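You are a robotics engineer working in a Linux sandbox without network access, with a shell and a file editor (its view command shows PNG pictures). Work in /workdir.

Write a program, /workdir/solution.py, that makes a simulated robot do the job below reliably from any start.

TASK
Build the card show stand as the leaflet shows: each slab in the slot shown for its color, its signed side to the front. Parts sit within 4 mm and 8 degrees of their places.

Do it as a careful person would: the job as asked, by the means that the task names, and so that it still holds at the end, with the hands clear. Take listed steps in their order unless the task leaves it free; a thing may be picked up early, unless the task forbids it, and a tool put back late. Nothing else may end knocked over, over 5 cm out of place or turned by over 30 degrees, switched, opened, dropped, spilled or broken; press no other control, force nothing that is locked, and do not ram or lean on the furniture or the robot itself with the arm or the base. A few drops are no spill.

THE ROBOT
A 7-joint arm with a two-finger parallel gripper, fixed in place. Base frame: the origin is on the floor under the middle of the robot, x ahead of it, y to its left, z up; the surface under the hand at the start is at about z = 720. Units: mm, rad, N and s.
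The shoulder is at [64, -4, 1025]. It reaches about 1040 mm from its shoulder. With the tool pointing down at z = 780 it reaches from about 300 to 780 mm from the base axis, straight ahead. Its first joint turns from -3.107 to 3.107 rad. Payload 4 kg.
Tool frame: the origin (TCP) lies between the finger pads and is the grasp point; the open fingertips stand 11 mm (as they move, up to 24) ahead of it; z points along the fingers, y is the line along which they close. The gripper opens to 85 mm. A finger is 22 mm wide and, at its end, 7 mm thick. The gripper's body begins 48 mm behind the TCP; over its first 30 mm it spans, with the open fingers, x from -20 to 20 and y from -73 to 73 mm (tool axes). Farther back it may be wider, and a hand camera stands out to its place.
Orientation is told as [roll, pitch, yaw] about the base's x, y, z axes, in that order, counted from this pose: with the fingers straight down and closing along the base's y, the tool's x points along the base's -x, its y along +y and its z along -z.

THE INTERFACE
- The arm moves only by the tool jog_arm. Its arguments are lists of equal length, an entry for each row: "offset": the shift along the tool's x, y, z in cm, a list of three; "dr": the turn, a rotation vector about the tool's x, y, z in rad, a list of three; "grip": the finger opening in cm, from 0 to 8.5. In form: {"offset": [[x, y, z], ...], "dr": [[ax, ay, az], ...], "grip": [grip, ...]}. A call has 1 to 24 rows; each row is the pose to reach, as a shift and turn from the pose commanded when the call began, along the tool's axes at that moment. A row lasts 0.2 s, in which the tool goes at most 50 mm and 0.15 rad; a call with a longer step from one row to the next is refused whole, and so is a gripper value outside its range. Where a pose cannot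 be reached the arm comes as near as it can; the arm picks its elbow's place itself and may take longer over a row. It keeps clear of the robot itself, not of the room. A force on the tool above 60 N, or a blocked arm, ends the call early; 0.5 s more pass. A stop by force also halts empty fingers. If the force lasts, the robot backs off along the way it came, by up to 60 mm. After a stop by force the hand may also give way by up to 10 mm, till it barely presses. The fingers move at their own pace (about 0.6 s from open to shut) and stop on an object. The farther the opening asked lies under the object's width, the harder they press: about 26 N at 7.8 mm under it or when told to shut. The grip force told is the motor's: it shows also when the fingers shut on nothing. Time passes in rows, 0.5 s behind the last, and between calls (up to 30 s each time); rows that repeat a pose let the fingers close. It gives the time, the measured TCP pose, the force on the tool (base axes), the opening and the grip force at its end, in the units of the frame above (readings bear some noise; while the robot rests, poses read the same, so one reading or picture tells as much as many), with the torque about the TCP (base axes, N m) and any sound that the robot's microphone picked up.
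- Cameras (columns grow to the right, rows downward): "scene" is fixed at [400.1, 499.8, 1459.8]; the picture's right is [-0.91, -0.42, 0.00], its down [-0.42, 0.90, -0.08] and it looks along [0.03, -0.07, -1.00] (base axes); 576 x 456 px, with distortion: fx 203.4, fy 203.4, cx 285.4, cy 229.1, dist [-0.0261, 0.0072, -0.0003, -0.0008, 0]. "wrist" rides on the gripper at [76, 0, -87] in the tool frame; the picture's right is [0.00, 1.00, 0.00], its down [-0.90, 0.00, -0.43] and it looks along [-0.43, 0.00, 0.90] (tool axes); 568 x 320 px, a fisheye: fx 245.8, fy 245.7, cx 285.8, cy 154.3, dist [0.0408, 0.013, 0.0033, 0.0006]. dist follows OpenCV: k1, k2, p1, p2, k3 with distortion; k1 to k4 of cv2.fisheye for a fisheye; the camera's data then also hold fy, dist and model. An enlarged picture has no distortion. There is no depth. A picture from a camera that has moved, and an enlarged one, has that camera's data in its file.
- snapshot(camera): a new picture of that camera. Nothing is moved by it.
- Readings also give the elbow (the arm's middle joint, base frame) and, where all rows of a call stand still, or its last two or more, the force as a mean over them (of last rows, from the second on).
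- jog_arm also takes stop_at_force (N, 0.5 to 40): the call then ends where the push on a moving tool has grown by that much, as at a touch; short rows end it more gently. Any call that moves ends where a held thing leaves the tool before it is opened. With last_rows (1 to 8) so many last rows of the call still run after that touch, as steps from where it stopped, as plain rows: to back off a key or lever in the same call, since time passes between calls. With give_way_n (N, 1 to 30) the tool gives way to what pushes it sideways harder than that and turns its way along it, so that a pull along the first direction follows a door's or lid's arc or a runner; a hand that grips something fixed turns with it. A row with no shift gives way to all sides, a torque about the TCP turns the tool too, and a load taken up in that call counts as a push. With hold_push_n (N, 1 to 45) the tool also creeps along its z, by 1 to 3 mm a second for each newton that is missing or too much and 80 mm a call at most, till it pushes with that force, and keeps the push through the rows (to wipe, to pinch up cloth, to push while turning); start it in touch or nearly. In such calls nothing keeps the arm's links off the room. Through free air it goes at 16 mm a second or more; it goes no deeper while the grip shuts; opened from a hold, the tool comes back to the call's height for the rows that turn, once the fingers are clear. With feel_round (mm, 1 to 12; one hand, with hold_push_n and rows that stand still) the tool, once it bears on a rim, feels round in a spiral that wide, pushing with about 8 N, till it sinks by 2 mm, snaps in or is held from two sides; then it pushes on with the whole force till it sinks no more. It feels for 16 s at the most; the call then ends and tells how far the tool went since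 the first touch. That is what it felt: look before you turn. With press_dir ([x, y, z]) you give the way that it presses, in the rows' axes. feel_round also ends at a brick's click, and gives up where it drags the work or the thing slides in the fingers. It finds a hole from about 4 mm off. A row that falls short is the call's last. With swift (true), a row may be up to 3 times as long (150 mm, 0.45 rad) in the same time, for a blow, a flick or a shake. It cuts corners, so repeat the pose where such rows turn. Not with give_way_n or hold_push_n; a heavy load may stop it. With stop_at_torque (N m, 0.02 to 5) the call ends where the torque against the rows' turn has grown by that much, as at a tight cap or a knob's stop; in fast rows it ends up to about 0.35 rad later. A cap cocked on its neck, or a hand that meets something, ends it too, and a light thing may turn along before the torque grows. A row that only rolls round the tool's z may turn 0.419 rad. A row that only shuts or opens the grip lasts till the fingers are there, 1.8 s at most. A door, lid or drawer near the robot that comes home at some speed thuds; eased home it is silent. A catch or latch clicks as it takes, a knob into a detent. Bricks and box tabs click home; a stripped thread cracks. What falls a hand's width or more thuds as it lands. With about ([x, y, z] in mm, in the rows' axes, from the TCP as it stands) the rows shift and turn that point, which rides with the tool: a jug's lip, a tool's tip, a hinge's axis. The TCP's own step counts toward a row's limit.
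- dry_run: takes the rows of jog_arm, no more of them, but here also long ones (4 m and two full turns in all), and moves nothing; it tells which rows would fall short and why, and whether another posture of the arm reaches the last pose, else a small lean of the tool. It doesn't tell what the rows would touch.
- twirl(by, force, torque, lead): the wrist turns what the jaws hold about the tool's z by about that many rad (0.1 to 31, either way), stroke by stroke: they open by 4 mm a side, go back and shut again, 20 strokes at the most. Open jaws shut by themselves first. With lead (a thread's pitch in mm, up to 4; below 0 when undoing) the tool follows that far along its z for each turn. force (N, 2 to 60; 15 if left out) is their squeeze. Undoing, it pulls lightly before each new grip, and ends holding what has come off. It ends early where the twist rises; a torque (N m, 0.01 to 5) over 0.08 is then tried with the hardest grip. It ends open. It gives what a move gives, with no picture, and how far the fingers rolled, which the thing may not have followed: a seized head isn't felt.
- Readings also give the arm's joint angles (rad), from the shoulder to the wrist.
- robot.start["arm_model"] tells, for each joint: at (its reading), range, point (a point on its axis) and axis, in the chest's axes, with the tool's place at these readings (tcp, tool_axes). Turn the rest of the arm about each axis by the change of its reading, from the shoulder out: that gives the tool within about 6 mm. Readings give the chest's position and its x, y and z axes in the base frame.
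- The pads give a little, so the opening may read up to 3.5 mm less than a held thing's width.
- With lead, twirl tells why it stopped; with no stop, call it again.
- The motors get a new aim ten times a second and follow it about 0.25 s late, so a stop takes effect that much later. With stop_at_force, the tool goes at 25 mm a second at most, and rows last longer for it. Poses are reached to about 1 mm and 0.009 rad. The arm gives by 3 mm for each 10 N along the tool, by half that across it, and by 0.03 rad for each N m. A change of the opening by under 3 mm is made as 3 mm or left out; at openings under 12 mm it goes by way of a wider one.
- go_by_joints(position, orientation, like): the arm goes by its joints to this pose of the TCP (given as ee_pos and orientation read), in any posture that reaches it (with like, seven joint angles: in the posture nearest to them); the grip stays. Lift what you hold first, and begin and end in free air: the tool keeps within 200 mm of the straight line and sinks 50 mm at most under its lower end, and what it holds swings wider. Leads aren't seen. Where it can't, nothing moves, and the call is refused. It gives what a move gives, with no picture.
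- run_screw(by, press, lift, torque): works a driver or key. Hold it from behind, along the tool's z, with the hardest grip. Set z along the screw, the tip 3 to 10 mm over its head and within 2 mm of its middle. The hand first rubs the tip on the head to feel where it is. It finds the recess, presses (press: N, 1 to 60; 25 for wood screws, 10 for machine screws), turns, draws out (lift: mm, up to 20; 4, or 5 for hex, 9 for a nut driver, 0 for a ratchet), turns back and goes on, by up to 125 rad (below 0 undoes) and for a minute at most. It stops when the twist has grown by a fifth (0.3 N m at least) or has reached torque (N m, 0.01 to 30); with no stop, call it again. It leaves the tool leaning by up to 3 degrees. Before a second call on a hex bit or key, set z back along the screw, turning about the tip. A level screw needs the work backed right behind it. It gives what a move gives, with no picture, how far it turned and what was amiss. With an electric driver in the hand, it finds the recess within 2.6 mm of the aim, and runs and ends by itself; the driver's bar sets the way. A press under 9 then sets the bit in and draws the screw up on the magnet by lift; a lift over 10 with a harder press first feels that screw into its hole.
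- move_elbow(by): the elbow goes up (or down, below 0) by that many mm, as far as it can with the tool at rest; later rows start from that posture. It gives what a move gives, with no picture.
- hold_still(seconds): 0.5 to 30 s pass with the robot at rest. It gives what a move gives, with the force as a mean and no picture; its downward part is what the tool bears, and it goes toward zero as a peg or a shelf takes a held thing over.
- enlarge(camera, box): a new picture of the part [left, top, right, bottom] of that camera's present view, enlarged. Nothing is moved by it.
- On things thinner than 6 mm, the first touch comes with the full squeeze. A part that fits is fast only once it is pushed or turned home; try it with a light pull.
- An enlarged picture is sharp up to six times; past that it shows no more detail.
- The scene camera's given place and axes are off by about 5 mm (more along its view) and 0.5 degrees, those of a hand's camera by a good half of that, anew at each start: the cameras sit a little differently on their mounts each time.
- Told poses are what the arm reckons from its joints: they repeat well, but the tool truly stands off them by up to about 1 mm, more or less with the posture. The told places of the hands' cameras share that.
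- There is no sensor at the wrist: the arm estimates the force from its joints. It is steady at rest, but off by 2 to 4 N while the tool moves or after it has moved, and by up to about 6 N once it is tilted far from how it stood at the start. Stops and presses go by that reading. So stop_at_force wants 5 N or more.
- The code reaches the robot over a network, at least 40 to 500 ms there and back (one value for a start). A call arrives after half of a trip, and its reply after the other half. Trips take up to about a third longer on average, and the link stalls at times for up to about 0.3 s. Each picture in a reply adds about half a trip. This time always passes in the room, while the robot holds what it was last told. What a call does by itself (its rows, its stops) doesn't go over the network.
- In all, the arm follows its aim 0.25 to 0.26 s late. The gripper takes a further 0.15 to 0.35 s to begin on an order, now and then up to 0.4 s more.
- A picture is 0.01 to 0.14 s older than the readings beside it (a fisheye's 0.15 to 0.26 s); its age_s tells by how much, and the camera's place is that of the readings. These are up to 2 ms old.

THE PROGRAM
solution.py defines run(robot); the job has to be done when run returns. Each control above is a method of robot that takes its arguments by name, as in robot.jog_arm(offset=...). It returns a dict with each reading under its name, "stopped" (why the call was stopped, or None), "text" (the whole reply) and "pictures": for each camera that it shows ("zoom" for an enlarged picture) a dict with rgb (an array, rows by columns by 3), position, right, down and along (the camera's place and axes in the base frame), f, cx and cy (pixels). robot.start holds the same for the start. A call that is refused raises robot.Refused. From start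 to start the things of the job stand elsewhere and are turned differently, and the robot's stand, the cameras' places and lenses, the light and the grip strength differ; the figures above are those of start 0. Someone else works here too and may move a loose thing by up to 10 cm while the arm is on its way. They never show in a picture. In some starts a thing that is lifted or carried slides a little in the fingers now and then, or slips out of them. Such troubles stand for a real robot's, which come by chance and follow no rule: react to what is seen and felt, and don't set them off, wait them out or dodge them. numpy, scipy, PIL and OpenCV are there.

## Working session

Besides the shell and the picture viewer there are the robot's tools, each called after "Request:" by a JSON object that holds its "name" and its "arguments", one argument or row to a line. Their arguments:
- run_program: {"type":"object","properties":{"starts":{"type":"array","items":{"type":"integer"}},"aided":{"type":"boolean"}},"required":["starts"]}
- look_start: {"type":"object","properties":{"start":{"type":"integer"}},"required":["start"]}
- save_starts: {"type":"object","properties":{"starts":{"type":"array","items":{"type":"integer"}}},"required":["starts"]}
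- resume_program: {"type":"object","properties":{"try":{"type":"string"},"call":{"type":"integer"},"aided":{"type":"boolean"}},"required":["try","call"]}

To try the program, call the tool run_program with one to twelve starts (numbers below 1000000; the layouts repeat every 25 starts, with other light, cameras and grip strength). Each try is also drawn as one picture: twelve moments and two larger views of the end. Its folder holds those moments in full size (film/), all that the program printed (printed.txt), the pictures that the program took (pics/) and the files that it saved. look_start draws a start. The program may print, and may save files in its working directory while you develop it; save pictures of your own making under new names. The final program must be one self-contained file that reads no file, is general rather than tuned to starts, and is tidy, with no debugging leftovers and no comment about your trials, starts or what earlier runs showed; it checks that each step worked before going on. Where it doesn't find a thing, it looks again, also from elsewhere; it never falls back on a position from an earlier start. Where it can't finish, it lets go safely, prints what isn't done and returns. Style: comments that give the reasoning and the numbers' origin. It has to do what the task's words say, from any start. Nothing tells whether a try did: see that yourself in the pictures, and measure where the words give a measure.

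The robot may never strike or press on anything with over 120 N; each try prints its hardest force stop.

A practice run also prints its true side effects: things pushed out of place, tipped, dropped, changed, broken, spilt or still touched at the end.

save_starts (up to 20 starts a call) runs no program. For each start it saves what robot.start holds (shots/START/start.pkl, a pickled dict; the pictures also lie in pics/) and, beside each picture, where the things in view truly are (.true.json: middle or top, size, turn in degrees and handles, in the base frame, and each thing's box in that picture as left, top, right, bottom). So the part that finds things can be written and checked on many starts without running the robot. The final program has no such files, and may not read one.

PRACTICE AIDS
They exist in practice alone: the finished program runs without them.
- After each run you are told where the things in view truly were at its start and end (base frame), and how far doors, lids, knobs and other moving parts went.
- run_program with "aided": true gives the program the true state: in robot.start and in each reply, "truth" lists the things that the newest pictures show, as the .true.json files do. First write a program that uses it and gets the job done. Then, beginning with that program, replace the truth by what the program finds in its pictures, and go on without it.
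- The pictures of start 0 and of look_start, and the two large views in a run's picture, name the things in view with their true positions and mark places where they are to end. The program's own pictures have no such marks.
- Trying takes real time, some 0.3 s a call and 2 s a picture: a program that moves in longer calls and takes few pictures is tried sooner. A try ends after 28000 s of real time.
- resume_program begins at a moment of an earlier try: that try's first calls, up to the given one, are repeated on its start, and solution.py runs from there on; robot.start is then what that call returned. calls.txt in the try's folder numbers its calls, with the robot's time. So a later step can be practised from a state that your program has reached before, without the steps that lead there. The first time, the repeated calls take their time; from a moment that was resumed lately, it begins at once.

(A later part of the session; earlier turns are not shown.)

Request:
{"name": "run_program", "arguments": {
  "starts": [125,126,127,128,129,130,131,132,133,134,135,136],
  "aided": true
}}

```text
start 125: the program ran to its end; ended at 1375 s after 658 calls; force stops 0; side effects: none; picture: runs/027_start125/film.png
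truly, at the start (base frame, mm): display base middle [441.0, 252.0, 732.0], turned -41.0 degrees; short post middle [263.0, 536.0, 766.0], turned -52.0 degrees; short post middle [226.0, 583.0, 766.0], turned -52.0 degrees; slotted rail middle [139.0, 478.0, 751.0], turned -52.0 degrees; tall post middle [299.0, 488.0, 799.0], turned -52.0 degrees; tall post middle [189.0, 631.0, 799.0], turned -52.0 degrees; slotted rail middle [193.0, 520.0, 751.0], turned -52.0 degrees; autograph slab middle [635.0, -11.0, 794.0], turned -56.0 degrees; autograph slab middle [631.0, 111.0, 794.0], turned 124.0 degrees; autograph slab middle [581.0, -47.0, 794.0], turned 124.0 degrees; autograph slab middle [689.0, 25.0, 794.0], turned -56.0 degrees; autograph slab middle [523.0, 39.0, 794.0], turned -56.0 degrees; autograph slab middle [577.0, 75.0, 794.0], turned -56.0 degrees; foam block middle [192.0, 519.0, 730.0], turned -52.0 degrees
truly, at the end (base frame, mm): display base middle [441.0, 252.0, 732.0], turned -41.0 degrees; short post middle [363.0, 320.0, 770.0], turned 49.0 degrees; short post middle [518.0, 184.0, 770.0], turned -41.0 degrees; slotted rail middle [479.0, 296.0, 870.0], turned 139.0 degrees; tall post middle [401.0, 363.0, 803.0], turned -41.0 degrees; tall post middle [556.0, 228.0, 803.0], turned -131.0 degrees; slotted rail middle [441.0, 252.0, 805.0], turned -41.0 degrees; autograph slab middle [369.0, 238.0, 797.0], turned -41.0 degrees; autograph slab middle [436.0, 180.0, 797.0], turned -41.0 degrees; autograph slab middle [407.0, 282.0, 869.0], turned -41.0 degrees; autograph slab middle [474.0, 223.0, 869.0], turned -41.0 degrees; autograph slab middle [446.0, 325.0, 934.0], turned -41.0 degrees; autograph slab middle [512.0, 267.0, 934.0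], turned -41.0 degrees
  470 #239 DROP middle rail [327. 427. 913.]
  472 #240 TROUBLE in deliver injected drop rwa:1.00 w 0.0 F [-0.6, 0.4, -1.3] 
Trying again: injected drop.
  950 #469 DROP red slab [428. 213. 965.]
  952 #470 TROUBLE in deliver injected drop sre:1.00 w 0.0 F [-0.7, -1.4, -0.4] 
Trying again: injected drop.
The stand is built.
 1374 #658 done, real 2589 s, cpu 402 s

start 126: the program ran to its end; ended at 1246 s after 673 calls; force stops 0; side effects: none; picture: runs/027_start126/film.png
truly, at the start (base frame, mm): display base middle [390.0, 351.0, 732.0], turned 118.0 degrees; short post middle [199.0, 616.0, 766.0], turned -44.0 degrees; short post middle [155.0, 657.0, 766.0], turned -44.0 degrees; slotted rail middle [85.0, 540.0, 751.0], turned -44.0 degrees; tall post middle [242.0, 574.0, 799.0], turned -44.0 degrees; tall post middle [112.0, 699.0, 799.0], turned -44.0 degrees; slotted rail middle [132.0, 590.0, 751.0], turned -44.0 degrees; autograph slab middle [591.0, 55.0, 794.0], turned -43.0 degrees; autograph slab middle [559.0, 173.0, 794.0], turned 137.0 degrees; autograph slab middle [546.0, 7.0, 794.0], turned 137.0 degrees; autograph slab middle [635.0, 102.0, 794.0], turned -43.0 degrees; autograph slab middle [471.0, 78.0, 794.0], turned -43.0 degrees; autograph slab middle [515.0, 126.0, 794.0], turned -43.0 degrees; sorting block middle [553.0, 90.0, 734.0], turned -43.0 degrees; card show stand leaflet middle [697.0, 515.0, 853.0], turned -42.0 degrees
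truly, at the end (base frame, mm): display base middle [390.0, 351.0, 732.0], turned 118.0 degrees; short post middle [341.0, 442.0, 770.0], turned 118.0 degrees; slotted rail middle [338.0, 324.0, 870.0], turned -61.0 degrees; tall post middle [388.0, 233.0, 803.0], turned 28.0 degrees; tall post middle [289.0, 414.0, 803.0], turned -61.0 degrees; slotted rail middle [390.0, 351.0, 805.0], turned 118.0 degrees; autograph slab middle [462.0, 339.0, 797.0], turned 118.0 degrees; autograph slab middle [419.0, 418.0, 797.0], turned 119.0 degrees; autograph slab middle [410.0, 312.0, 869.0], turned 118.0 degrees; autograph slab middle [369.0, 389.0, 869.0], turned 118.0 degrees; autograph slab middle [360.0, 285.0, 934.0], turned 119.0 degrees; autograph slab middle [318.0, 362.0, 934.0], turned 119.0 degrees
  204 #127 DROP right tall post [239. 544. 844.]
  206 #128 TROUBLE in deliver injected drop poa:1.00 w 0.0 F [0.3, 0.3, 0.7] 
Trying again: injected drop.
  934 #523 DROP yellow slab [420. 418. 853.]
  936 #524 TROUBLE in deliver injected drop sye:1.00 w 0.0 F [0.6, 1.0, 0.0] 
Trying again: injected drop.
The stand is built.
 1246 #673 done, real 2483 s, cpu 346 s

start 127: the program ran to its end; ended at 1391 s after 764 calls; force stops 0; side effects: none; picture: runs/027_start127/film.png
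truly, at the start (base frame, mm): display base middle [431.0, 270.0, 732.0], turned 141.0 degrees; short post middle [318.0, 532.0, 766.0], turned -41.0 degrees; short post middle [273.0, 572.0, 766.0], turned -41.0 degrees; slotted rail middle [208.0, 452.0, 751.0], turned -41.0 degrees; tall post middle [363.0, 492.0, 799.0], turned -41.0 degrees; tall post middle [228.0, 611.0, 799.0], turned -41.0 degrees; slotted rail middle [253.0, 503.0, 751.0], turned -41.0 degrees; autograph slab middle [739.0, 6.0, 794.0], turned -41.0 degrees; autograph slab middle [703.0, 124.0, 794.0], turned 139.0 degrees; autograph slab middle [696.0, -43.0, 794.0], turned 139.0 degrees; autograph slab middle [782.0, 55.0, 794.0], turned -41.0 degrees; autograph slab middle [618.0, 26.0, 794.0], turned -41.0 degrees; autograph slab middle [661.0, 75.0, 794.0], turned -41.0 degrees; sorting block middle [700.0, 41.0, 734.0], turned -41.0 degrees
truly, at the end (base frame, mm): display base middle [431.0, 270.0, 732.0], turned 141.0 degrees; short post middle [511.0, 205.0, 770.0], turned 140.0 degrees; short post middle [351.0, 335.0, 770.0], turned 51.0 degrees; slotted rail middle [394.0, 225.0, 870.0], turned -39.0 degrees; tall post middle [474.0, 160.0, 803.0], turned 51.0 degrees; tall post middle [315.0, 290.0, 803.0], turned 51.0 degrees; slotted rail middle [431.0, 270.0, 805.0], turned 140.0 degrees; autograph slab middle [502.0, 286.0, 797.0], turned 141.0 degrees; autograph slab middle [434.0, 342.0, 797.0], turned 141.0 degrees; autograph slab middle [464.0, 242.0, 869.0], turned 140.0 degrees; autograph slab middle [397.0, 297.0, 869.0], turned 140.0 degrees; autograph slab middle [429.0, 197.0, 934.0], turned 141.0 degrees; autograph slab middle [360.0, 253.0, 934.0],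 turned 141.0 degrees
  305 #192 DROP left short post [432. 406. 769.]
  307 #193 TROUBLE in deliver injected drop poa:0.94 w 0.0 F [3.3, 1.9, 1.1] 
Trying again: injected drop.
  797 #472 DROP green slab [697. -42. 886.]
  798 #473 TROUBLE in deliver injected drop sgr:1.00 w 0.0 F [0.0, -2.4, 1.0] 
Trying again: injected drop.
  973 #545 TROUBLE in see_loose the green slab is not where it was sgr:0.46 w 85.2 F [3.3, -0.8, 3.3] 
Trying again: the green slab is not where it was.
The stand is built.
 1390 #764 done, real 2729 s, cpu 419 s

start 128: the program ran to its end; ended at 2106 s after 1065 calls; force stops 0; side effects: none; picture: runs/027_start128/film.png
truly, at the start (base frame, mm): display base middle [411.0, 347.0, 732.0], turned -159.0 degrees; short post middle [274.0, 612.0, 766.0], turned -48.0 degrees; short post middle [234.0, 657.0, 766.0], turned -48.0 degrees; slotted rail middle [155.0, 546.0, 751.0], turned -48.0 degrees; tall post middle [314.0, 568.0, 799.0], turned -48.0 degrees; tall post middle [194.0, 702.0, 799.0], turned -48.0 degrees; slotted rail middle [205.0, 591.0, 751.0], turned -48.0 degrees; autograph slab middle [683.0, 0.0, 794.0], turned -53.0 degrees; autograph slab middle [672.0, 122.0, 794.0], turned 127.0 degrees; autograph slab middle [632.0, -40.0, 794.0], turned 127.0 degrees; autograph slab middle [735.0, 39.0, 794.0], turned -53.0 degrees; autograph slab middle [568.0, 43.0, 794.0], turned -53.0 degrees; autograph slab middle [620.0, 82.0, 794.0], turned -53.0 degrees; foam block middle [205.0, 591.0, 730.0], turned -48.0 degrees
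truly, at the end (base frame, mm): display base middle [411.0, 347.0, 732.0], turned -159.0 degrees; short post middle [506.0, 384.0, 770.0], turned -68.0 degrees; short post middle [315.0, 310.0, 770.0], turned -158.0 degrees; slotted rail middle [431.0, 293.0, 870.0], turned 21.0 degrees; tall post middle [527.0, 330.0, 803.0], turned -158.0 degrees; tall post middle [335.0, 256.0, 803.0], turned 111.0 degrees; slotted rail middle [411.0, 347.0, 805.0], turned 21.0 degrees; autograph slab middle [431.0, 417.0, 797.0], turned -159.0 degrees; autograph slab middle [349.0, 385.0, 797.0], turned -159.0 degrees; autograph slab middle [452.0, 363.0, 869.0], turned -159.0 degrees; autograph slab middle [371.0, 331.0, 869.0], turned -158.0 degrees; autograph slab middle [472.0, 309.0, 934.0], turned -158.0 degrees; autograph slab middle [391.0, 278.0, 934.0], turned -159.0 degrees
  123 #65 DROP left tall post [447. 452. 769.]
  124 #66 TROUBLE in deliver injected drop poa:1.00 w 0.0 F [2.2, -1.4, 2.3] 
Trying again: injected drop.
  511 #293 TROUBLE in carry the part slipped out of the fingers poa:1.00 w 0.0 F [1.4, -2.1, 2.8] stopped in row 19: the held thing left t
Trying again: the part slipped out of the fingers.
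  577 #338 TROUBLE in pick the right short post keeps shifting poa:0.79 w 40.5 F [3.1, -1.1, 2.9] 
Trying again: the right short post keeps shifting.
  767 #428 TROUBLE in pick the part slipped out of the fingers rwa:0.99 w 16.0 F [3.7, -0.7, -1.1] stopped in row 6: the held thing left th
Trying again: the part slipped out of the fingers.
 1140 #639 DROP red slab [ 681.   15. 1040.]
 1141 #640 TROUBLE in deliver injected drop sre:1.00 w 0.0 F [1.7, -0.5, 1.4] 
Trying again: injected drop.
 1320 #718 TROUBLE in see_loose the red slab is not where it was sre:0.58 w 85.1 F [1.0, -0.3, 3.0] 
Trying again: the red slab is not where it was.
 1465 #777 TROUBLE in carry the part slipped out of the fingers sre:1.00 w 22.4 F [2.0, -1.2, 3.0] stopped in row 8: the held thing left th
Trying again: the part slipped out of the fingers.
 1619 #840 TROUBLE in carry the part slipped out of the fingers sre:1.00 w 9.7 F [1.7, -1.8, 1.0] stopped in row 11: the held thing left t
Trying again: the part slipped out of the fingers.
 1770 #902 TROUBLE in carry the part slipped out of the fingers sre:1.00 w 23.9 F [2.9, -0.6, 2.1] stopped in row 12: the held thing left t
Trying again: the part slipped out of the fingers.
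The stand is built.
 2106 #1065 done, real 3548 s, cpu 713 s

start 129: the program ran to its end; ended at 1548 s after 815 calls; force stops 0; side effects: riser slab blue is still touched; picture: runs/027_start129/film.png
truly, at the start (base frame, mm): display base middle [515.0, 371.0, 732.0], turned 78.0 degrees; short post middle [347.0, 655.0, 766.0], turned -40.0 degrees; short post middle [301.0, 693.0, 766.0], turned -40.0 degrees; slotted rail middle [239.0, 572.0, 751.0], turned -40.0 degrees; tall post middle [393.0, 616.0, 799.0], turned -40.0 degrees; tall post middle [255.0, 731.0, 799.0], turned -40.0 degrees; slotted rail middle [282.0, 624.0, 751.0], turned -40.0 degrees; autograph slab middle [779.0, 87.0, 794.0], turned -41.0 degrees; autograph slab middle [743.0, 205.0, 794.0], turned 139.0 degrees; autograph slab middle [736.0, 38.0, 794.0], turned 139.0 degrees; autograph slab middle [821.0, 136.0, 794.0], turned -41.0 degrees; autograph slab middle [657.0, 107.0, 794.0], turned -41.0 degrees; autograph slab middle [700.0, 156.0, 794.0], turned -41.0 degrees; sorting block middle [739.0, 121.0, 734.0], turned -41.0 degrees
truly, at the end (base frame, mm): display base middle [515.0, 371.0, 732.0], turned 78.0 degrees; short post middle [494.0, 270.0, 770.0], turned -12.0 degrees; slotted rail middle [458.0, 383.0, 870.0], turned -102.0 degrees; tall post middle [437.0, 282.0, 803.0], turned -12.0 degrees; tall post middle [480.0, 483.0, 803.0], turned -12.0 degrees; autograph slab middle [779.0, 87.0, 794.0], turned -41.0 degrees; autograph slab middle [743.0, 205.0, 794.0], turned 139.0 degrees; autograph slab middle [506.0, 328.0, 869.0], turned 78.0 degrees; autograph slab middle [600.0, -164.0, 1146.0], turned 90.0 degrees; autograph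 slab middle [449.0, 340.0, 934.0], turned 78.0 degrees; autograph slab middle [467.0, 426.0, 934.0], turned 78.0 degrees
Trying again: go_by_joints was refused (it found no way there; nothing moved).
 1455 #746 TROUBLE in set_down go_by_joints was refused (it found no way there; nothing moved) sbl:0.72 w 79.9 F [-0.2, -2.5, -1.1] 
Trying again: go_by_joints was refused (it found no way there; nothing moved).
 1464 #751 TROUBLE in set_down go_by_joints was refused (it found no way there; nothing moved) sbl:0.72 w 79.9 F [0.8, -1.7, -1.0] 
Trying again: go_by_joints was refused (it found no way there; nothing moved).
 1474 #756 TROUBLE in set_down go_by_joints was refused (it found no way there; nothing moved) sbl:0.72 w 79.9 F [-0.3, -2.0, -0.7] 
Trying again: go_by_joints was refused (it found no way there; nothing moved).
 1483 #761 TROUBLE in set_down go_by_joints was refused (it found no way there; nothing moved) sbl:0.72 w 79.9 F [0.3, -1.5, -1.1] 
Trying again: go_by_joints was refused (it found no way there; nothing moved).
 1493 #766 TROUBLE in set_down go_by_joints was refused (it found no way there; nothing moved) sbl:0.72 w 79.9 F [-0.6, -1.7, -2.2] 
Trying again: go_by_joints was refused (it found no way there; nothing moved).
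 1502 #771 TROUBLE in set_down go_by_joints was refused (it found no way there; nothing moved) sbl:0.72 w 79.9 F [0.4, -2.4, -0.1] 
Trying again: go_by_joints was refused (it found no way there; nothing moved).
 1512 #776 TROUBLE in set_down go_by_joints was refused (it found no way there; nothing moved) sbl:0.72 w 79.9 F [-0.4, -1.4, -0.4] 
Trying again: go_by_joints was refused (it found no way there; nothing moved).
 1522 #781 TROUBLE in set_down go_by_joints was refused (it found no way there; nothing moved) sbl:0.72 w 79.9 F [0.8, -1.6, 0.6] 
Trying again: go_by_joints was refused (it found no way there; nothing moved).
 1532 #786 TROUBLE in set_down go_by_joints was refused (it found no way there; nothing moved) sbl:0.72 w 79.9 F [-1.3, -0.8, -0.7] 
Trying again: go_by_joints was refused (it found no way there; nothing moved).
 1542 #791 TROUBLE in set_down go_by_joints was refused (it found no way there; nothing moved) sbl:0.72 w 79.9 F [-0.3, -1.1, 0.3] 
Trying again: go_by_joints was refused (it found no way there; nothing moved).
 1548 #794 TROUBLE in set_down go_by_joints was refused (it found no way there; nothing moved) sbl:0.72 w 79.9 F [0.3, -1.6, -0.6] 
The hand may not be clear: go_by_joints was refused (it found no way there; nothing moved).
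Not done: blue slab, red slab, yellow slab
 1548 #794 done, real 3078 s, cpu 530 s

start 130: the program ran to its end; ended at 1203 s after 652 calls; force stops 0; side effects: none; picture: runs/027_start130/film.png
truly, at the start (base frame, mm): display base middle [455.0, 338.0, 732.0], turned 163.0 degrees; short post middle [279.0, 594.0, 766.0], turned -43.0 degrees; short post middle [236.0, 635.0, 766.0], turned -43.0 degrees; slotted rail middle [167.0, 517.0, 751.0], turned -43.0 degrees; tall post middle [323.0, 553.0, 799.0], turned -43.0 degrees; tall post middle [192.0, 676.0, 799.0], turned -43.0 degrees; slotted rail middle [213.0, 567.0, 751.0], turned -43.0 degrees; autograph slab middle [687.0, 45.0, 794.0], turned -42.0 degrees; autograph slab middle [653.0, 163.0, 794.0], turned 138.0 degrees; autograph slab middle [644.0, -4.0, 794.0], turned 138.0 degrees; autograph slab middle [731.0, 93.0, 794.0], turned -42.0 degrees; autograph slab middle [566.0, 66.0, 794.0], turned -42.0 degrees; autograph slab middle [610.0, 114.0, 794.0], turned -42.0 degrees; sorting block middle [648.0, 80.0, 734.0], turned -42.0 degrees
truly, at the end (base frame, mm): display base middle [455.0, 338.0, 732.0], turned 163.0 degrees; short post middle [554.0, 308.0, 770.0], turned 163.0 degrees; short post middle [357.0, 368.0, 770.0], turned 163.0 degrees; slotted rail middle [438.0, 283.0, 870.0], turned -17.0 degrees; tall post middle [340.0, 313.0, 803.0], turned 73.0 degrees; slotted rail middle [455.0, 338.0, 805.0], turned 163.0 degrees; autograph slab middle [515.0, 381.0, 797.0], turned 163.0 degrees; autograph slab middle [431.0, 406.0, 797.0], turned 163.0 degrees; autograph slab middle [497.0, 325.0, 869.0], turned 163.0 degrees; autograph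 slab middle [413.0, 351.0, 869.0], turned 163.0 degrees; autograph slab middle [480.0, 270.0, 934.0], turned 163.0 degrees; autograph slab middle [397.0, 295.0, 934.0], turned 163.0 degrees
   33 #17   untwist [ 3.06 -0.94  1.67  0.84  0.82  1.84  1.21] -> [ 0.59  0.03  0.08  1.68  0.    1.43 -0.07] None
  305 #176 DROP left short post [454. 460. 769.]
  306 #177 TROUBLE in deliver injected drop poa:0.98 w 0.0 F [0.6, -0.9, -0.3] 
Trying again: injected drop.
  606 #324 TROUBLE in see_loose the middle rail is not where it was rwa:0.14 w 49.6 F [0.5, 1.8, -0.2] 
Trying again: the middle rail is not where it was.
  932 #501 DROP blue slab [730.  93. 876.]
  934 #502 TROUBLE in deliver injected drop sbl:1.00 w 0.0 F [-1.6, -0.1, 0.4] 
Trying again: injected drop.
The stand is built.
 1203 #652 done, real 2156 s, cpu 279 s

start 131: the program ran to its end; ended at 1389 s after 660 calls; force stops 0; side effects: none; picture: runs/027_start131/film.png
truly, at the start (base frame, mm): display base middle [442.0, 325.0, 732.0], turned 138.0 degrees; short post middle [304.0, 631.0, 766.0], turned -32.0 degrees; short post middle [253.0, 662.0, 766.0], turned -32.0 degrees; slotted rail middle [208.0, 534.0, 751.0], turned -32.0 degrees; tall post middle [355.0, 599.0, 799.0], turned -32.0 degrees; tall post middle [202.0, 694.0, 799.0], turned -32.0 degrees; slotted rail middle [244.0, 591.0, 751.0], turned -32.0 degrees; autograph slab middle [688.0, 76.0, 794.0], turned -68.0 degrees; autograph slab middle [708.0, 197.0, 794.0], turned 112.0 degrees; autograph slab middle [628.0, 51.0, 794.0], turned 112.0 degrees; autograph slab middle [748.0, 101.0, 794.0], turned -68.0 degrees; autograph slab middle [588.0, 147.0, 794.0], turned -68.0 degrees; autograph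 slab middle [648.0, 172.0, 794.0], turned -68.0 degrees; foam block middle [244.0, 591.0, 730.0], turned -32.0 degrees
truly, at the end (base frame, mm): display base middle [442.0, 326.0, 732.0], turned 138.0 degrees; short post middle [519.0, 257.0, 770.0], turned 48.0 degrees; short post middle [365.0, 394.0, 770.0], turned 138.0 degrees; slotted rail middle [403.0, 282.0, 870.0], turned -42.0 degrees; tall post middle [480.0, 213.0, 803.0], turned 48.0 degrees; tall post middle [327.0, 351.0, 803.0], turned 48.0 degrees; slotted rail middle [442.0, 326.0, 805.0], turned -42.0 degrees; autograph slab middle [513.0, 339.0, 797.0], turned 138.0 degrees; autograph slab middle [447.0, 398.0, 797.0], turned 138.0 degrees; autograph slab middle [474.0, 297.0, 869.0], turned 138.0 degrees; autograph slab middle [409.0, 355.0, 869.0], turned 138.0 degrees; autograph slab middle [436.0, 252.0, 934.0], turned 138.0 degrees; autograph slab middle [371.0, 311.0, 934.0], turned 138.0 degrees
  308 #159 DROP left short post [519. 257. 784.]
  310 #160 TROUBLE in deliver injected drop poa:1.00 w 8.0 F [0.0, 1.7, 0.4] 
Trying again: injected drop.
  808 #396 DROP purple slab [ 388.  310. 1041.]
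  810 #397 TROUBLE in deliver injected drop spu:1.00 w 0.0 F [1.6, 1.1, 0.7] 
Trying again: injected drop.
The stand is built.
 1388 #660 done, real 2339 s, cpu 304 s

start 132: the program ran to its end; ended at 1610 s after 778 calls; force stops 0; side effects: none; picture: runs/027_start132/film.png
truly, at the start (base frame, mm): display base middle [556.0, 391.0, 732.0], turned -34.0 degrees; short post middle [362.0, 630.0, 766.0], turned -40.0 degrees; short post middle [316.0, 669.0, 766.0], turned -40.0 degrees; slotted rail middle [253.0, 548.0, 751.0], turned -40.0 degrees; tall post middle [407.0, 591.0, 799.0], turned -40.0 degrees; tall post middle [270.0, 707.0, 799.0], turned -40.0 degrees; slotted rail middle [297.0, 600.0, 751.0], turned -40.0 degrees; autograph slab middle [745.0, 119.0, 794.0], turned -39.0 degrees; autograph slab middle [704.0, 235.0, 794.0], turned 141.0 degrees; autograph slab middle [704.0, 69.0, 794.0], turned 141.0 degrees; autograph slab middle [785.0, 170.0, 794.0], turned -39.0 degrees; autograph slab middle [623.0, 134.0, 794.0], turned -39.0 degrees; autograph slab middle [664.0, 184.0, 794.0], turned -39.0 degrees; foam block middle [296.0, 599.0, 730.0], turned -40.0 degrees
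truly, at the end (base frame, mm): display base middle [556.0, 391.0, 732.0], turned -34.0 degrees; short post middle [470.0, 448.0, 770.0], turned -123.0 degrees; short post middle [642.0, 334.0, 770.0], turned -124.0 degrees; slotted rail middle [588.0, 439.0, 870.0], turned 146.0 degrees; tall post middle [502.0, 496.0, 803.0], turned -34.0 degrees; tall post middle [674.0, 382.0, 803.0], turned -34.0 degrees; slotted rail middle [556.0, 391.0, 805.0], turned 146.0 degrees; autograph slab middle [487.0, 368.0, 797.0], turned -34.0 degrees; autograph slab middle [561.0, 318.0, 797.0], turned -34.0 degrees; autograph slab middle [520.0, 415.0, 869.0], turned -34.0 degrees; autograph slab middle [592.0, 367.0, 869.0], turned -34.0 degrees; autograph slab middle [552.0, 464.0, 934.0], turned -34.0 degrees; autograph slab middle [624.0, 415.0, 934.0], turned -34.0 degrees
  226 #128 TROUBLE in carry the part slipped out of the fingers rwa:1.00 w 0.0 F [-0.1, -0.1, 0.6] stopped in row 5: the held thing left th
Trying again: the part slipped out of the fingers.
  486 #271 TROUBLE in deliver the part slipped out of the fingers rwa:0.98 w 0.0 F [0.2, -0.9, -0.8] stopped in row 6: the held thing left th
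Trying again: the part slipped out of the fingers.
  823 #454 DROP blue slab [785. 170. 976.]
  825 #455 TROUBLE in deliver injected drop sbl:1.00 w 0.0 F [0.3, -0.6, -0.3] 
Trying again: injected drop.
  949 #498   no grip blue slab cpu 2
  969 #504 TROUBLE in pick the blue slab could not be gripped where it was  w 0.0 F [0.6, -1.3, -0.5] 
Trying again: the blue slab could not be gripped where it was.
 1058 #543   no grip blue slab cpu 3
 1102 #549 TROUBLE in pick the blue slab could not be gripped where it was  w 0.0 F [-1.7, -3.0, -0.3] 
Trying again: the blue slab could not be gripped where it was.
 1187 #587   no grip blue slab cpu 5
 1230 #593 TROUBLE in pick the blue slab could not be gripped where it was  w 0.0 F [0.0, -2.4, -0.8] 
Trying again: the blue slab could not be gripped where it was.
The stand is built.
 1609 #778 done, real 3051 s, cpu 504 s

start 133: the program ran to its end; ended at 1503 s after 778 calls; force stops 0; side effects: none; picture: runs/027_start133/film.png
truly, at the start (base frame, mm): display base middle [445.0, 320.0, 732.0], turned -147.0 degrees; short post middle [274.0, 600.0, 766.0], turned -49.0 degrees; short post middle [235.0, 646.0, 766.0], turned -49.0 degrees; slotted rail middle [153.0, 536.0, 751.0], turned -49.0 degrees; tall post middle [313.0, 555.0, 799.0], turned -49.0 degrees; tall post middle [196.0, 691.0, 799.0], turned -49.0 degrees; slotted rail middle [205.0, 581.0, 751.0], turned -49.0 degrees; autograph slab middle [677.0, 37.0, 794.0], turned -42.0 degrees; autograph slab middle [642.0, 154.0, 794.0], turned 138.0 degrees; autograph slab middle [633.0, -12.0, 794.0], turned 138.0 degrees; autograph slab middle [720.0, 85.0, 794.0], turned -42.0 degrees; autograph slab middle [556.0, 57.0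, 794.0], turned -42.0 degrees; autograph slab middle [599.0, 105.0, 794.0], turned -42.0 degrees; sorting block middle [638.0, 71.0, 734.0], turned -42.0 degrees; card show stand leaflet middle [670.0, 534.0, 853.0], turned -39.0 degrees
truly, at the end (base frame, mm): display base middle [445.0, 320.0, 732.0], turned -147.0 degrees; short post middle [531.0, 377.0, 770.0], turned 124.0 degrees; short post middle [359.0, 263.0, 770.0], turned 34.0 degrees; slotted rail middle [477.0, 272.0, 870.0], turned 34.0 degrees; tall post middle [563.0, 328.0, 803.0], turned 33.0 degrees; tall post middle [391.0, 215.0, 803.0], turned 123.0 degrees; slotted rail middle [445.0, 320.0, 805.0], turned 34.0 degrees; autograph slab middle [451.0, 393.0, 797.0], turned -147.0 degrees; autograph slab middle [377.0, 344.0, 797.0], turned -147.0 degrees; autograph slab middle [482.0, 344.0, 869.0], turned -146.0 degrees; autograph slab middle [409.0, 296.0, 869.0], turned -146.0 degrees; autograph slab middle [514.0, 297.0, 934.0], turned -147.0 degrees; autograph slab middle [440.0, 248.0, 934.0], turned -146.0 degrees
  126 #66 DROP left tall post [477. 438. 769.]
  128 #67 TROUBLE in deliver injected drop poa:1.00 w 0.0 F [0.2, -0.5, -1.7] 
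Trying again: injected drop.
  471 #260 TROUBLE in carry the part slipped out of the fingers poa:1.00 w 0.0 F [0.4, 0.0, 0.0] stopped in row 13: the held thing left t
Trying again: the part slipped out of the fingers.
  976 #529 DROP red slab [ 450.  392. 1023.]
  978 #530 TROUBLE in deliver injected drop sre:1.00 w 0.0 F [1.3, -2.0, -1.0] 
Trying again: injected drop.
 1064 #569   no grip red slab cpu 1
 1112 #576 TROUBLE in pick the red slab could not be gripped where it was  w 0.0 F [0.5, 1.1, -0.1] 
Trying again: the red slab could not be gripped where it was.
 1262 #635 TROUBLE in pick the fingers met something on the way to the red slab sre:0.81 w 85.1 F [3.4, 0.4, -2.2] 
Trying again: the fingers met something on the way to the red slab.
The stand is built.
 1502 #778 done, real 2731 s, cpu 447 s

start 134: the program ran to its end; ended at 1778 s after 860 calls; force stops 0; side effects: none; picture: runs/027_start134/film.png
truly, at the start (base frame, mm): display base middle [439.0, 334.0, 732.0], turned -61.0 degrees; short post middle [278.0, 600.0, 766.0], turned -49.0 degrees; short post middle [239.0, 646.0, 766.0], turned -49.0 degrees; slotted rail middle [158.0, 537.0, 751.0], turned -49.0 degrees; tall post middle [317.0, 555.0, 799.0], turned -49.0 degrees; tall post middle [200.0, 691.0, 799.0], turned -49.0 degrees; slotted rail middle [209.0, 581.0, 751.0], turned -49.0 degrees; autograph slab middle [666.0, 11.0, 794.0], turned -65.0 degrees; autograph slab middle [682.0, 133.0, 794.0], turned 115.0 degrees; autograph slab middle [607.0, -16.0, 794.0], turned 115.0 degrees; autograph slab middle [725.0, 39.0, 794.0], turned -65.0 degrees; autograph slab middle [564.0, 79.0, 794.0], turned -65.0 degrees; autograph slab middle [623.0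, 106.0, 794.0], turned -65.0 degrees; foam block middle [209.0, 580.0, 730.0], turned -49.0 degrees
truly, at the end (base frame, mm): display base middle [439.0, 334.0, 732.0], turned -61.0 degrees; short post middle [388.0, 423.0, 770.0], turned -151.0 degrees; short post middle [395.0, 309.0, 754.0], turned 179.0 degrees; slotted rail middle [490.0, 362.0, 870.0], turned 119.0 degrees; tall post middle [439.0, 452.0, 803.0], turned -61.0 degrees; tall post middle [540.0, 272.0, 803.0], turned -151.0 degrees; slotted rail middle [209.0, 581.0, 751.0], turned -49.0 degrees; autograph slab middle [666.0, 11.0, 794.0], turned -65.0 degrees; autograph slab middle [682.0, 133.0, 794.0], turned 115.0 degrees; autograph slab middle [607.0, -16.0, 794.0], turned 115.0 degrees; autograph slab middle [725.0, 39.0, 794.0], turned -65.0 degrees; autograph slab middle [468.0, 400.0, 934.0], turned -61.0 degrees; autograph slab middle [557.0, 77.0, 751.0], turned -63.0 degrees; sorting block middle [644.0, 59.0, 734.0], turned -65.0 degrees
  321 #199 DROP right short post [399. 487. 919.]
  323 #200 TROUBLE in deliver injected drop poa:1.00 w 0.0 F [-0.8, 0.5, 0.9] 
Trying again: injected drop.
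  805 #504 DROP purple slab [ 620.  119. 1026.]
  807 #505 TROUBLE in deliver injected drop spu:1.00 w 0.0 F [-0.3, -0.5, -2.3] 
Trying again: injected drop.
  925 #547 TROUBLE in see_loose the purple slab is not where it was spu:0.00 w 85.2 F [0.3, 1.0, -1.2] 
Trying again: the purple slab is not where it was.
 1048 #591 TROUBLE in see_loose the purple slab is not where it was spu:0.00 w 85.2 F [-0.5, 2.1, -0.4] 
Trying again: the purple slab is not where it was.
 1169 #635 TROUBLE in see_loose the purple slab is not where it was spu:0.00 w 85.2 F [-0.9, 0.0, 1.1] 
Trying again: the purple slab is not where it was.
 1291 #680 TROUBLE in see_loose the purple slab is not where it was spu:0.00 w 85.2 F [-0.4, 1.5, -1.3] 
Trying again: the purple slab is not where it was.
 1419 #726 TROUBLE in see_loose the purple slab is not where it was spu:0.00 w 85.2 F [-1.0, 1.9, -0.3] 
Trying again: the purple slab is not where it was.
 1543 #772 TROUBLE in see_loose the purple slab is not where it was spu:0.00 w 85.2 F [0.6, 3.2, -1.9] 
Trying again: the purple slab is not where it was.
 1663 #818 TROUBLE in see_loose the purple slab is not where it was spu:0.00 w 85.2 F [0.0, 1.9, 0.8] 
Trying again: the purple slab is not where it was.
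Not done: right short post, middle rail, purple slab, green slab, blue slab, red slab, yellow slab
 1778 #860 done, real 3446 s, cpu 758 s

start 135: the program ran to its end; ended at 1216 s after 615 calls; force stops 0; side effects: none; picture: runs/027_start135/film.png
truly, at the start (base frame, mm): display base middle [437.0, 305.0, 732.0], turned -42.0 degrees; short post middle [273.0, 591.0, 766.0], turned -48.0 degrees; short post middle [233.0, 636.0, 766.0], turned -48.0 degrees; slotted rail middle [154.0, 524.0, 751.0], turned -48.0 degrees; tall post middle [313.0, 546.0, 799.0], turned -48.0 degrees; tall post middle [193.0, 680.0, 799.0], turned -48.0 degrees; slotted rail middle [204.0, 570.0, 751.0], turned -48.0 degrees; autograph slab middle [685.0, 60.0, 794.0], turned -39.0 degrees; autograph slab middle [646.0, 177.0, 794.0], turned 141.0 degrees; autograph slab middle [644.0, 10.0, 794.0], turned 141.0 degrees; autograph slab middle [726.0, 111.0, 794.0], turned -39.0 degrees; autograph slab middle [563.0, 76.0, 794.0], turned -39.0 degrees; autograph slab middle [605.0, 127.0, 794.0], turned -39.0 degrees; sorting block middle [645.0, 94.0, 734.0], turned -39.0 degrees
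truly, at the end (base frame, mm): display base middle [437.0, 305.0, 732.0], turned -42.0 degrees; short post middle [360.0, 374.0, 770.0], turned -41.0 degrees; short post middle [297.0, 506.0, 750.0], turned -143.0 degrees; slotted rail middle [476.0, 349.0, 870.0], turned 138.0 degrees; tall post middle [399.0, 417.0, 803.0], turned -42.0 degrees; tall post middle [552.0, 280.0, 803.0], turned -132.0 degrees; slotted rail middle [204.0, 570.0, 751.0], turned -48.0 degrees; autograph slab middle [366.0, 292.0, 797.0], turned -42.0 degrees; autograph slab middle [432.0, 232.0, 797.0], turned -42.0 degrees; autograph slab middle [643.0, 9.0, 794.0], turned 141.0 degrees; autograph slab middle [725.0, 110.0, 794.0], turned -39.0 degrees; autograph slab middle [443.0, 379.0, 934.0], turned -42.0 degrees; autograph slab middle [509.0, 319.0, 934.0], turned -42.0 degrees; sorting block middle [644.0, 92.0, 734.0], turned -39.0 degrees
  461 #231 DROP left short post [317. 508. 904.]
  462 #232 TROUBLE in deliver injected drop poa:1.00 w 0.0 F [0.2, 0.1, 0.2] 
Trying again: injected drop.
  677 #320   no grip right short post cpu 5
  712 #327 TROUBLE in pick the right short post could not be gripped where it was  w 0.0 F [0.1, 0.6, 0.8] 
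Trying again: the right short post could not be gripped where it was.
  736 #348   no grip right short post cpu 13
  736 #348 TROUBLE in pick the right short post could not be gripped where it was  w 85.3 F [-0.1, 0.6, -0.2] 
Trying again: the right short post could not be gripped where it was.
  871 #429 DROP purple slab [603. 126. 982.]
  872 #430 TROUBLE in deliver injected drop spu:1.00 w 0.0 F [0.4, 1.1, -0.1] 
Trying again: injected drop.
Not done: right short post, middle rail, green slab, blue slab
 1216 #615 done, real 2615 s, cpu 505 s

start 136: the program ran to its end; ended at 1238 s after 685 calls; force stops 0; side effects: none; picture: runs/027_start136/film.png
truly, at the start (base frame, mm): display base middle [424.0, 350.0, 732.0], turned -99.0 degrees; short post middle [280.0, 588.0, 766.0], turned -48.0 degrees; short post middle [240.0, 633.0, 766.0], turned -48.0 degrees; slotted rail middle [161.0, 522.0, 751.0], turned -48.0 degrees; tall post middle [320.0, 544.0, 799.0], turned -48.0 degrees; tall post middle [200.0, 678.0, 799.0], turned -48.0 degrees; slotted rail middle [212.0, 567.0, 751.0], turned -48.0 degrees; autograph slab middle [624.0, 52.0, 794.0], turned -46.0 degrees; autograph slab middle [598.0, 172.0, 794.0], turned 134.0 degrees; autograph slab middle [577.0, 7.0, 794.0], turned 134.0 degrees; autograph slab middle [671.0, 97.0, 794.0], turned -46.0 degrees; autograph slab middle [505.0, 82.0, 794.0], turned -46.0 degrees; autograph slab middle [552.0, 127.0, 794.0], turned -46.0 degrees; foam block middle [211.0, 567.0, 730.0], turned -48.0 degrees
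truly, at the end (base frame, mm): display base middle [424.0, 350.0, 732.0], turned -99.0 degrees; short post middle [440.0, 451.0, 770.0], turned 171.0 degrees; short post middle [408.0, 248.0, 770.0], turned -99.0 degrees; slotted rail middle [481.0, 341.0, 870.0], turned 81.0 degrees; tall post middle [497.0, 442.0, 803.0], turned 171.0 degrees; tall post middle [465.0, 239.0, 803.0], turned 171.0 degrees; slotted rail middle [423.0, 350.0, 805.0], turned -99.0 degrees; autograph slab middle [374.0, 403.0, 797.0], turned -99.0 degrees; autograph slab middle [360.0, 315.0, 797.0], turned -99.0 degrees; autograph slab middle [430.0, 392.0, 869.0], turned -99.0 degrees; autograph slab middle [417.0, 307.0, 869.0], turned -99.0 degrees; autograph slab middle [488.0, 385.0, 934.0], turned -99.0 degrees; autograph slab middle [474.0, 297.0, 934.0], turned -99.0 degrees
  163 #95 DROP left tall post [424. 494. 770.]
  164 #96 TROUBLE in deliver injected drop poa:1.00 w 8.1 F [-1.2, 0.0, 0.9] 
Trying again: injected drop.
  517 #309 TROUBLE in pick the part slipped out of the fingers rwa:1.00 w 0.0 F [0.6, 0.2, 1.2] stopped in row 7: the held thing left th
Trying again: the part slipped out of the fingers.
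  708 #419 DROP purple slab [ 554.  129. 1027.]
  709 #420 TROUBLE in deliver injected drop spu:1.00 w 0.0 F [0.0, -0.6, 1.1] 
Trying again: injected drop.
The stand is built.
 1238 #685 done, real 2184 s, cpu 277 s
```

```bash
cd /workdir; grep -n -E "DROP|TROUBLE|untwist|can_go|plan|carry|pick " runs/027_start129/trace.txt | cut -c1-330 | sed -n 20,62p
```

```text
77:  578 #331 carry to stand roll 0.00/0.00 depth 15.0 down 0.98 q [712.86   1.53  -0.91  -0.14] j [-0.22  1.53 -0.97]  cpu 1
81:  588 #340   plan middle rail open 50 [ 0.  0. 65.] [array([-0.06,  0.04, 28.  ])] down 1.00 cpu 11
84:  625 #360 pick middle rail w 30.0 at [-0.  0.  7.] tool z [-0.  0. -1.] q [668.74   1.2   -1.92   0.  ]  cpu 12
86:  634 #365 carry to stand roll 0.20/0.00 depth 5.2 down 0.98 q [645.68   1.34  -2.34  -0.14] j [ 0.05  1.34 -2.31]  cpu 0
92:  669 #392 pick orange slab w 6.5 at [  0.   0. 100.] tool z [ 0.  0. -1.] q [626.46   1.18   2.24   0.  ]  cpu 1
94:  683 #399 carry to stand roll 0.00/0.00 depth 15.0 down 1.00 q [596.92   1.36  -2.51   0.01] j [-0.02  1.36 -2.51]  cpu 1
100:  727 #430 pick purple slab w 6.5 at [  0.   0. 100.] tool z [ 0.01  0.   -1.  ] q [678.19   1.35   2.17   0.01]  cpu 2
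102:  743 #437 carry to stand roll 0.00/0.00 depth 15.0 down 1.00 q [658.07   1.49  -2.59   0.  ] j [-0.26  1.5  -2.69]  cpu 1
106:  754 #446   plan green slab open 26 [ 0.  0. 65.] [array([-0.04, -0.05, 28.  ])] down 1.00 cpu 8
109:  783 #461 pick green slab w 6.5 at [ -0.   0. 108.] tool z [-0.  0. -1.] q [698.45   1.45  -0.78   0.  ]  cpu 8
111:  792 #466 carry to stand roll 0.08/0.09 depth 14.9 down 1.00 q [631.78   1.4   -2.36  -0.06] j [-0.25  1.41 -2.46]  cpu 1
115:  803 #476   plan blue slab open 26 [ 0.  0. 65.] [array([-0.01, -0.05, 28.  ])] down 0.88 cpu 6
118:  837 #495 pick blue slab w 6.5 at [  6.   0. 110.] tool z [ 0.48  0.   -0.88] q [701.88   1.2    1.94   0.48]  cpu 7
119:  846 #497 DROP blue slab [668. 322. 976.]
120:  847 #498 TROUBLE in deliver injected drop sbl:1.00 w 0.0 F [0.5, -1.4, -0.8] 
129:  973 #543 TROUBLE in pick the blue slab could not be gripped where it was  w 0.0 F [0.3, -1.0, -1.5] 
138: 1097 #587 TROUBLE in pick the blue slab could not be gripped where it was  w 0.0 F [0.0, -1.2, -0.9] 
145: 1174 #624   plan blue slab open 85 [ 0.  0. 65.] [array([ 0.,  0., 28.])] down 0.83 cpu 1
147: 1217 #635 TROUBLE in see_loose the blue slab is not where it was sbl:0.00 w 85.3 F [-0.5, -1.1, -1.7] 
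154: 1301 #675   plan blue slab open 85 [ 0.  0. 65.] [array([ 0.,  0., 28.])] down 0.83 cpu 1
157: 1355 #693 pick blue slab w 79.9 at [ 0. -4. 67.] tool z [ 0.    0.83 -0.56] q [310.31   0.51  -0.01   0.06]  cpu 1
158: 1355 #693   can_go False time: 1355.0
166: 1365 #696 TROUBLE in carry go_by_joints was refused (it found no way there; nothing moved) sbl:0.72 w 79.9 F [0.3, -1.1, -1.4] 
167: 1369 #698   can_go False time: 1368.9
175: 1372 #701 TROUBLE in carry go_by_joints was refused (it found no way there; nothing moved) sbl:0.72 w 79.9 F [-0.4, -2.5, -1.5] 
176: 1376 #703   can_go False time: 1376.5
184: 1380 #706 TROUBLE in carry go_by_joints was refused (it found no way there; nothing moved) sbl:0.72 w 79.9 F [0.2, -0.8, -0.4] 
185: 1384 #708   can_go False time: 1384.2
193: 1388 #711 TROUBLE in carry go_by_joints was refused (it found no way there; nothing moved) sbl:0.72 w 79.9 F [-0.1, -1.6, -1.7] 
194: 1392 #713   can_go False time: 1392.5
202: 1398 #716 TROUBLE in set_down go_by_joints was refused (it found no way there; nothing moved) sbl:0.72 w 79.9 F [-0.7, -1.2, -1.6] 
203: 1402 #718   can_go False time: 1401.5
211: 1407 #721 TROUBLE in set_down go_by_joints was refused (it found no way there; nothing moved) sbl:0.72 w 79.9 F [0.4, -2.9, -0.8] 
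212: 1411 #723   can_go False time: 1410.7
220: 1416 #726 TROUBLE in set_down go_by_joints was refused (it found no way there; nothing moved) sbl:0.72 w 79.9 F [1.0, -1.7, -0.7] 
221: 1420 #728   can_go False time: 1420.2
229: 1426 #731 TROUBLE in set_down go_by_joints was refused (it found no way there; nothing moved) sbl:0.72 w 79.9 F [1.0, -1.9, -0.9] 
230: 1430 #733   can_go False time: 1429.6
238: 1435 #736 TROUBLE in set_down go_by_joints was refused (it found no way there; nothing moved) sbl:0.72 w 79.9 F [-1.3, -2.9, -0.3] 
239: 1439 #738   can_go False time: 1439.2
247: 1445 #741 TROUBLE in set_down go_by_joints was refused (it found no way there; nothing moved) sbl:0.72 w 79.9 F [1.0, -1.4, -1.3] 
248: 1449 #743   can_go False time: 1448.9
256: 1455 #746 TROUBLE in set_down go_by_joints was refused (it found no way there; nothing moved) sbl:0.72 w 79.9 F [-0.2, -2.5, -1.1] 
```

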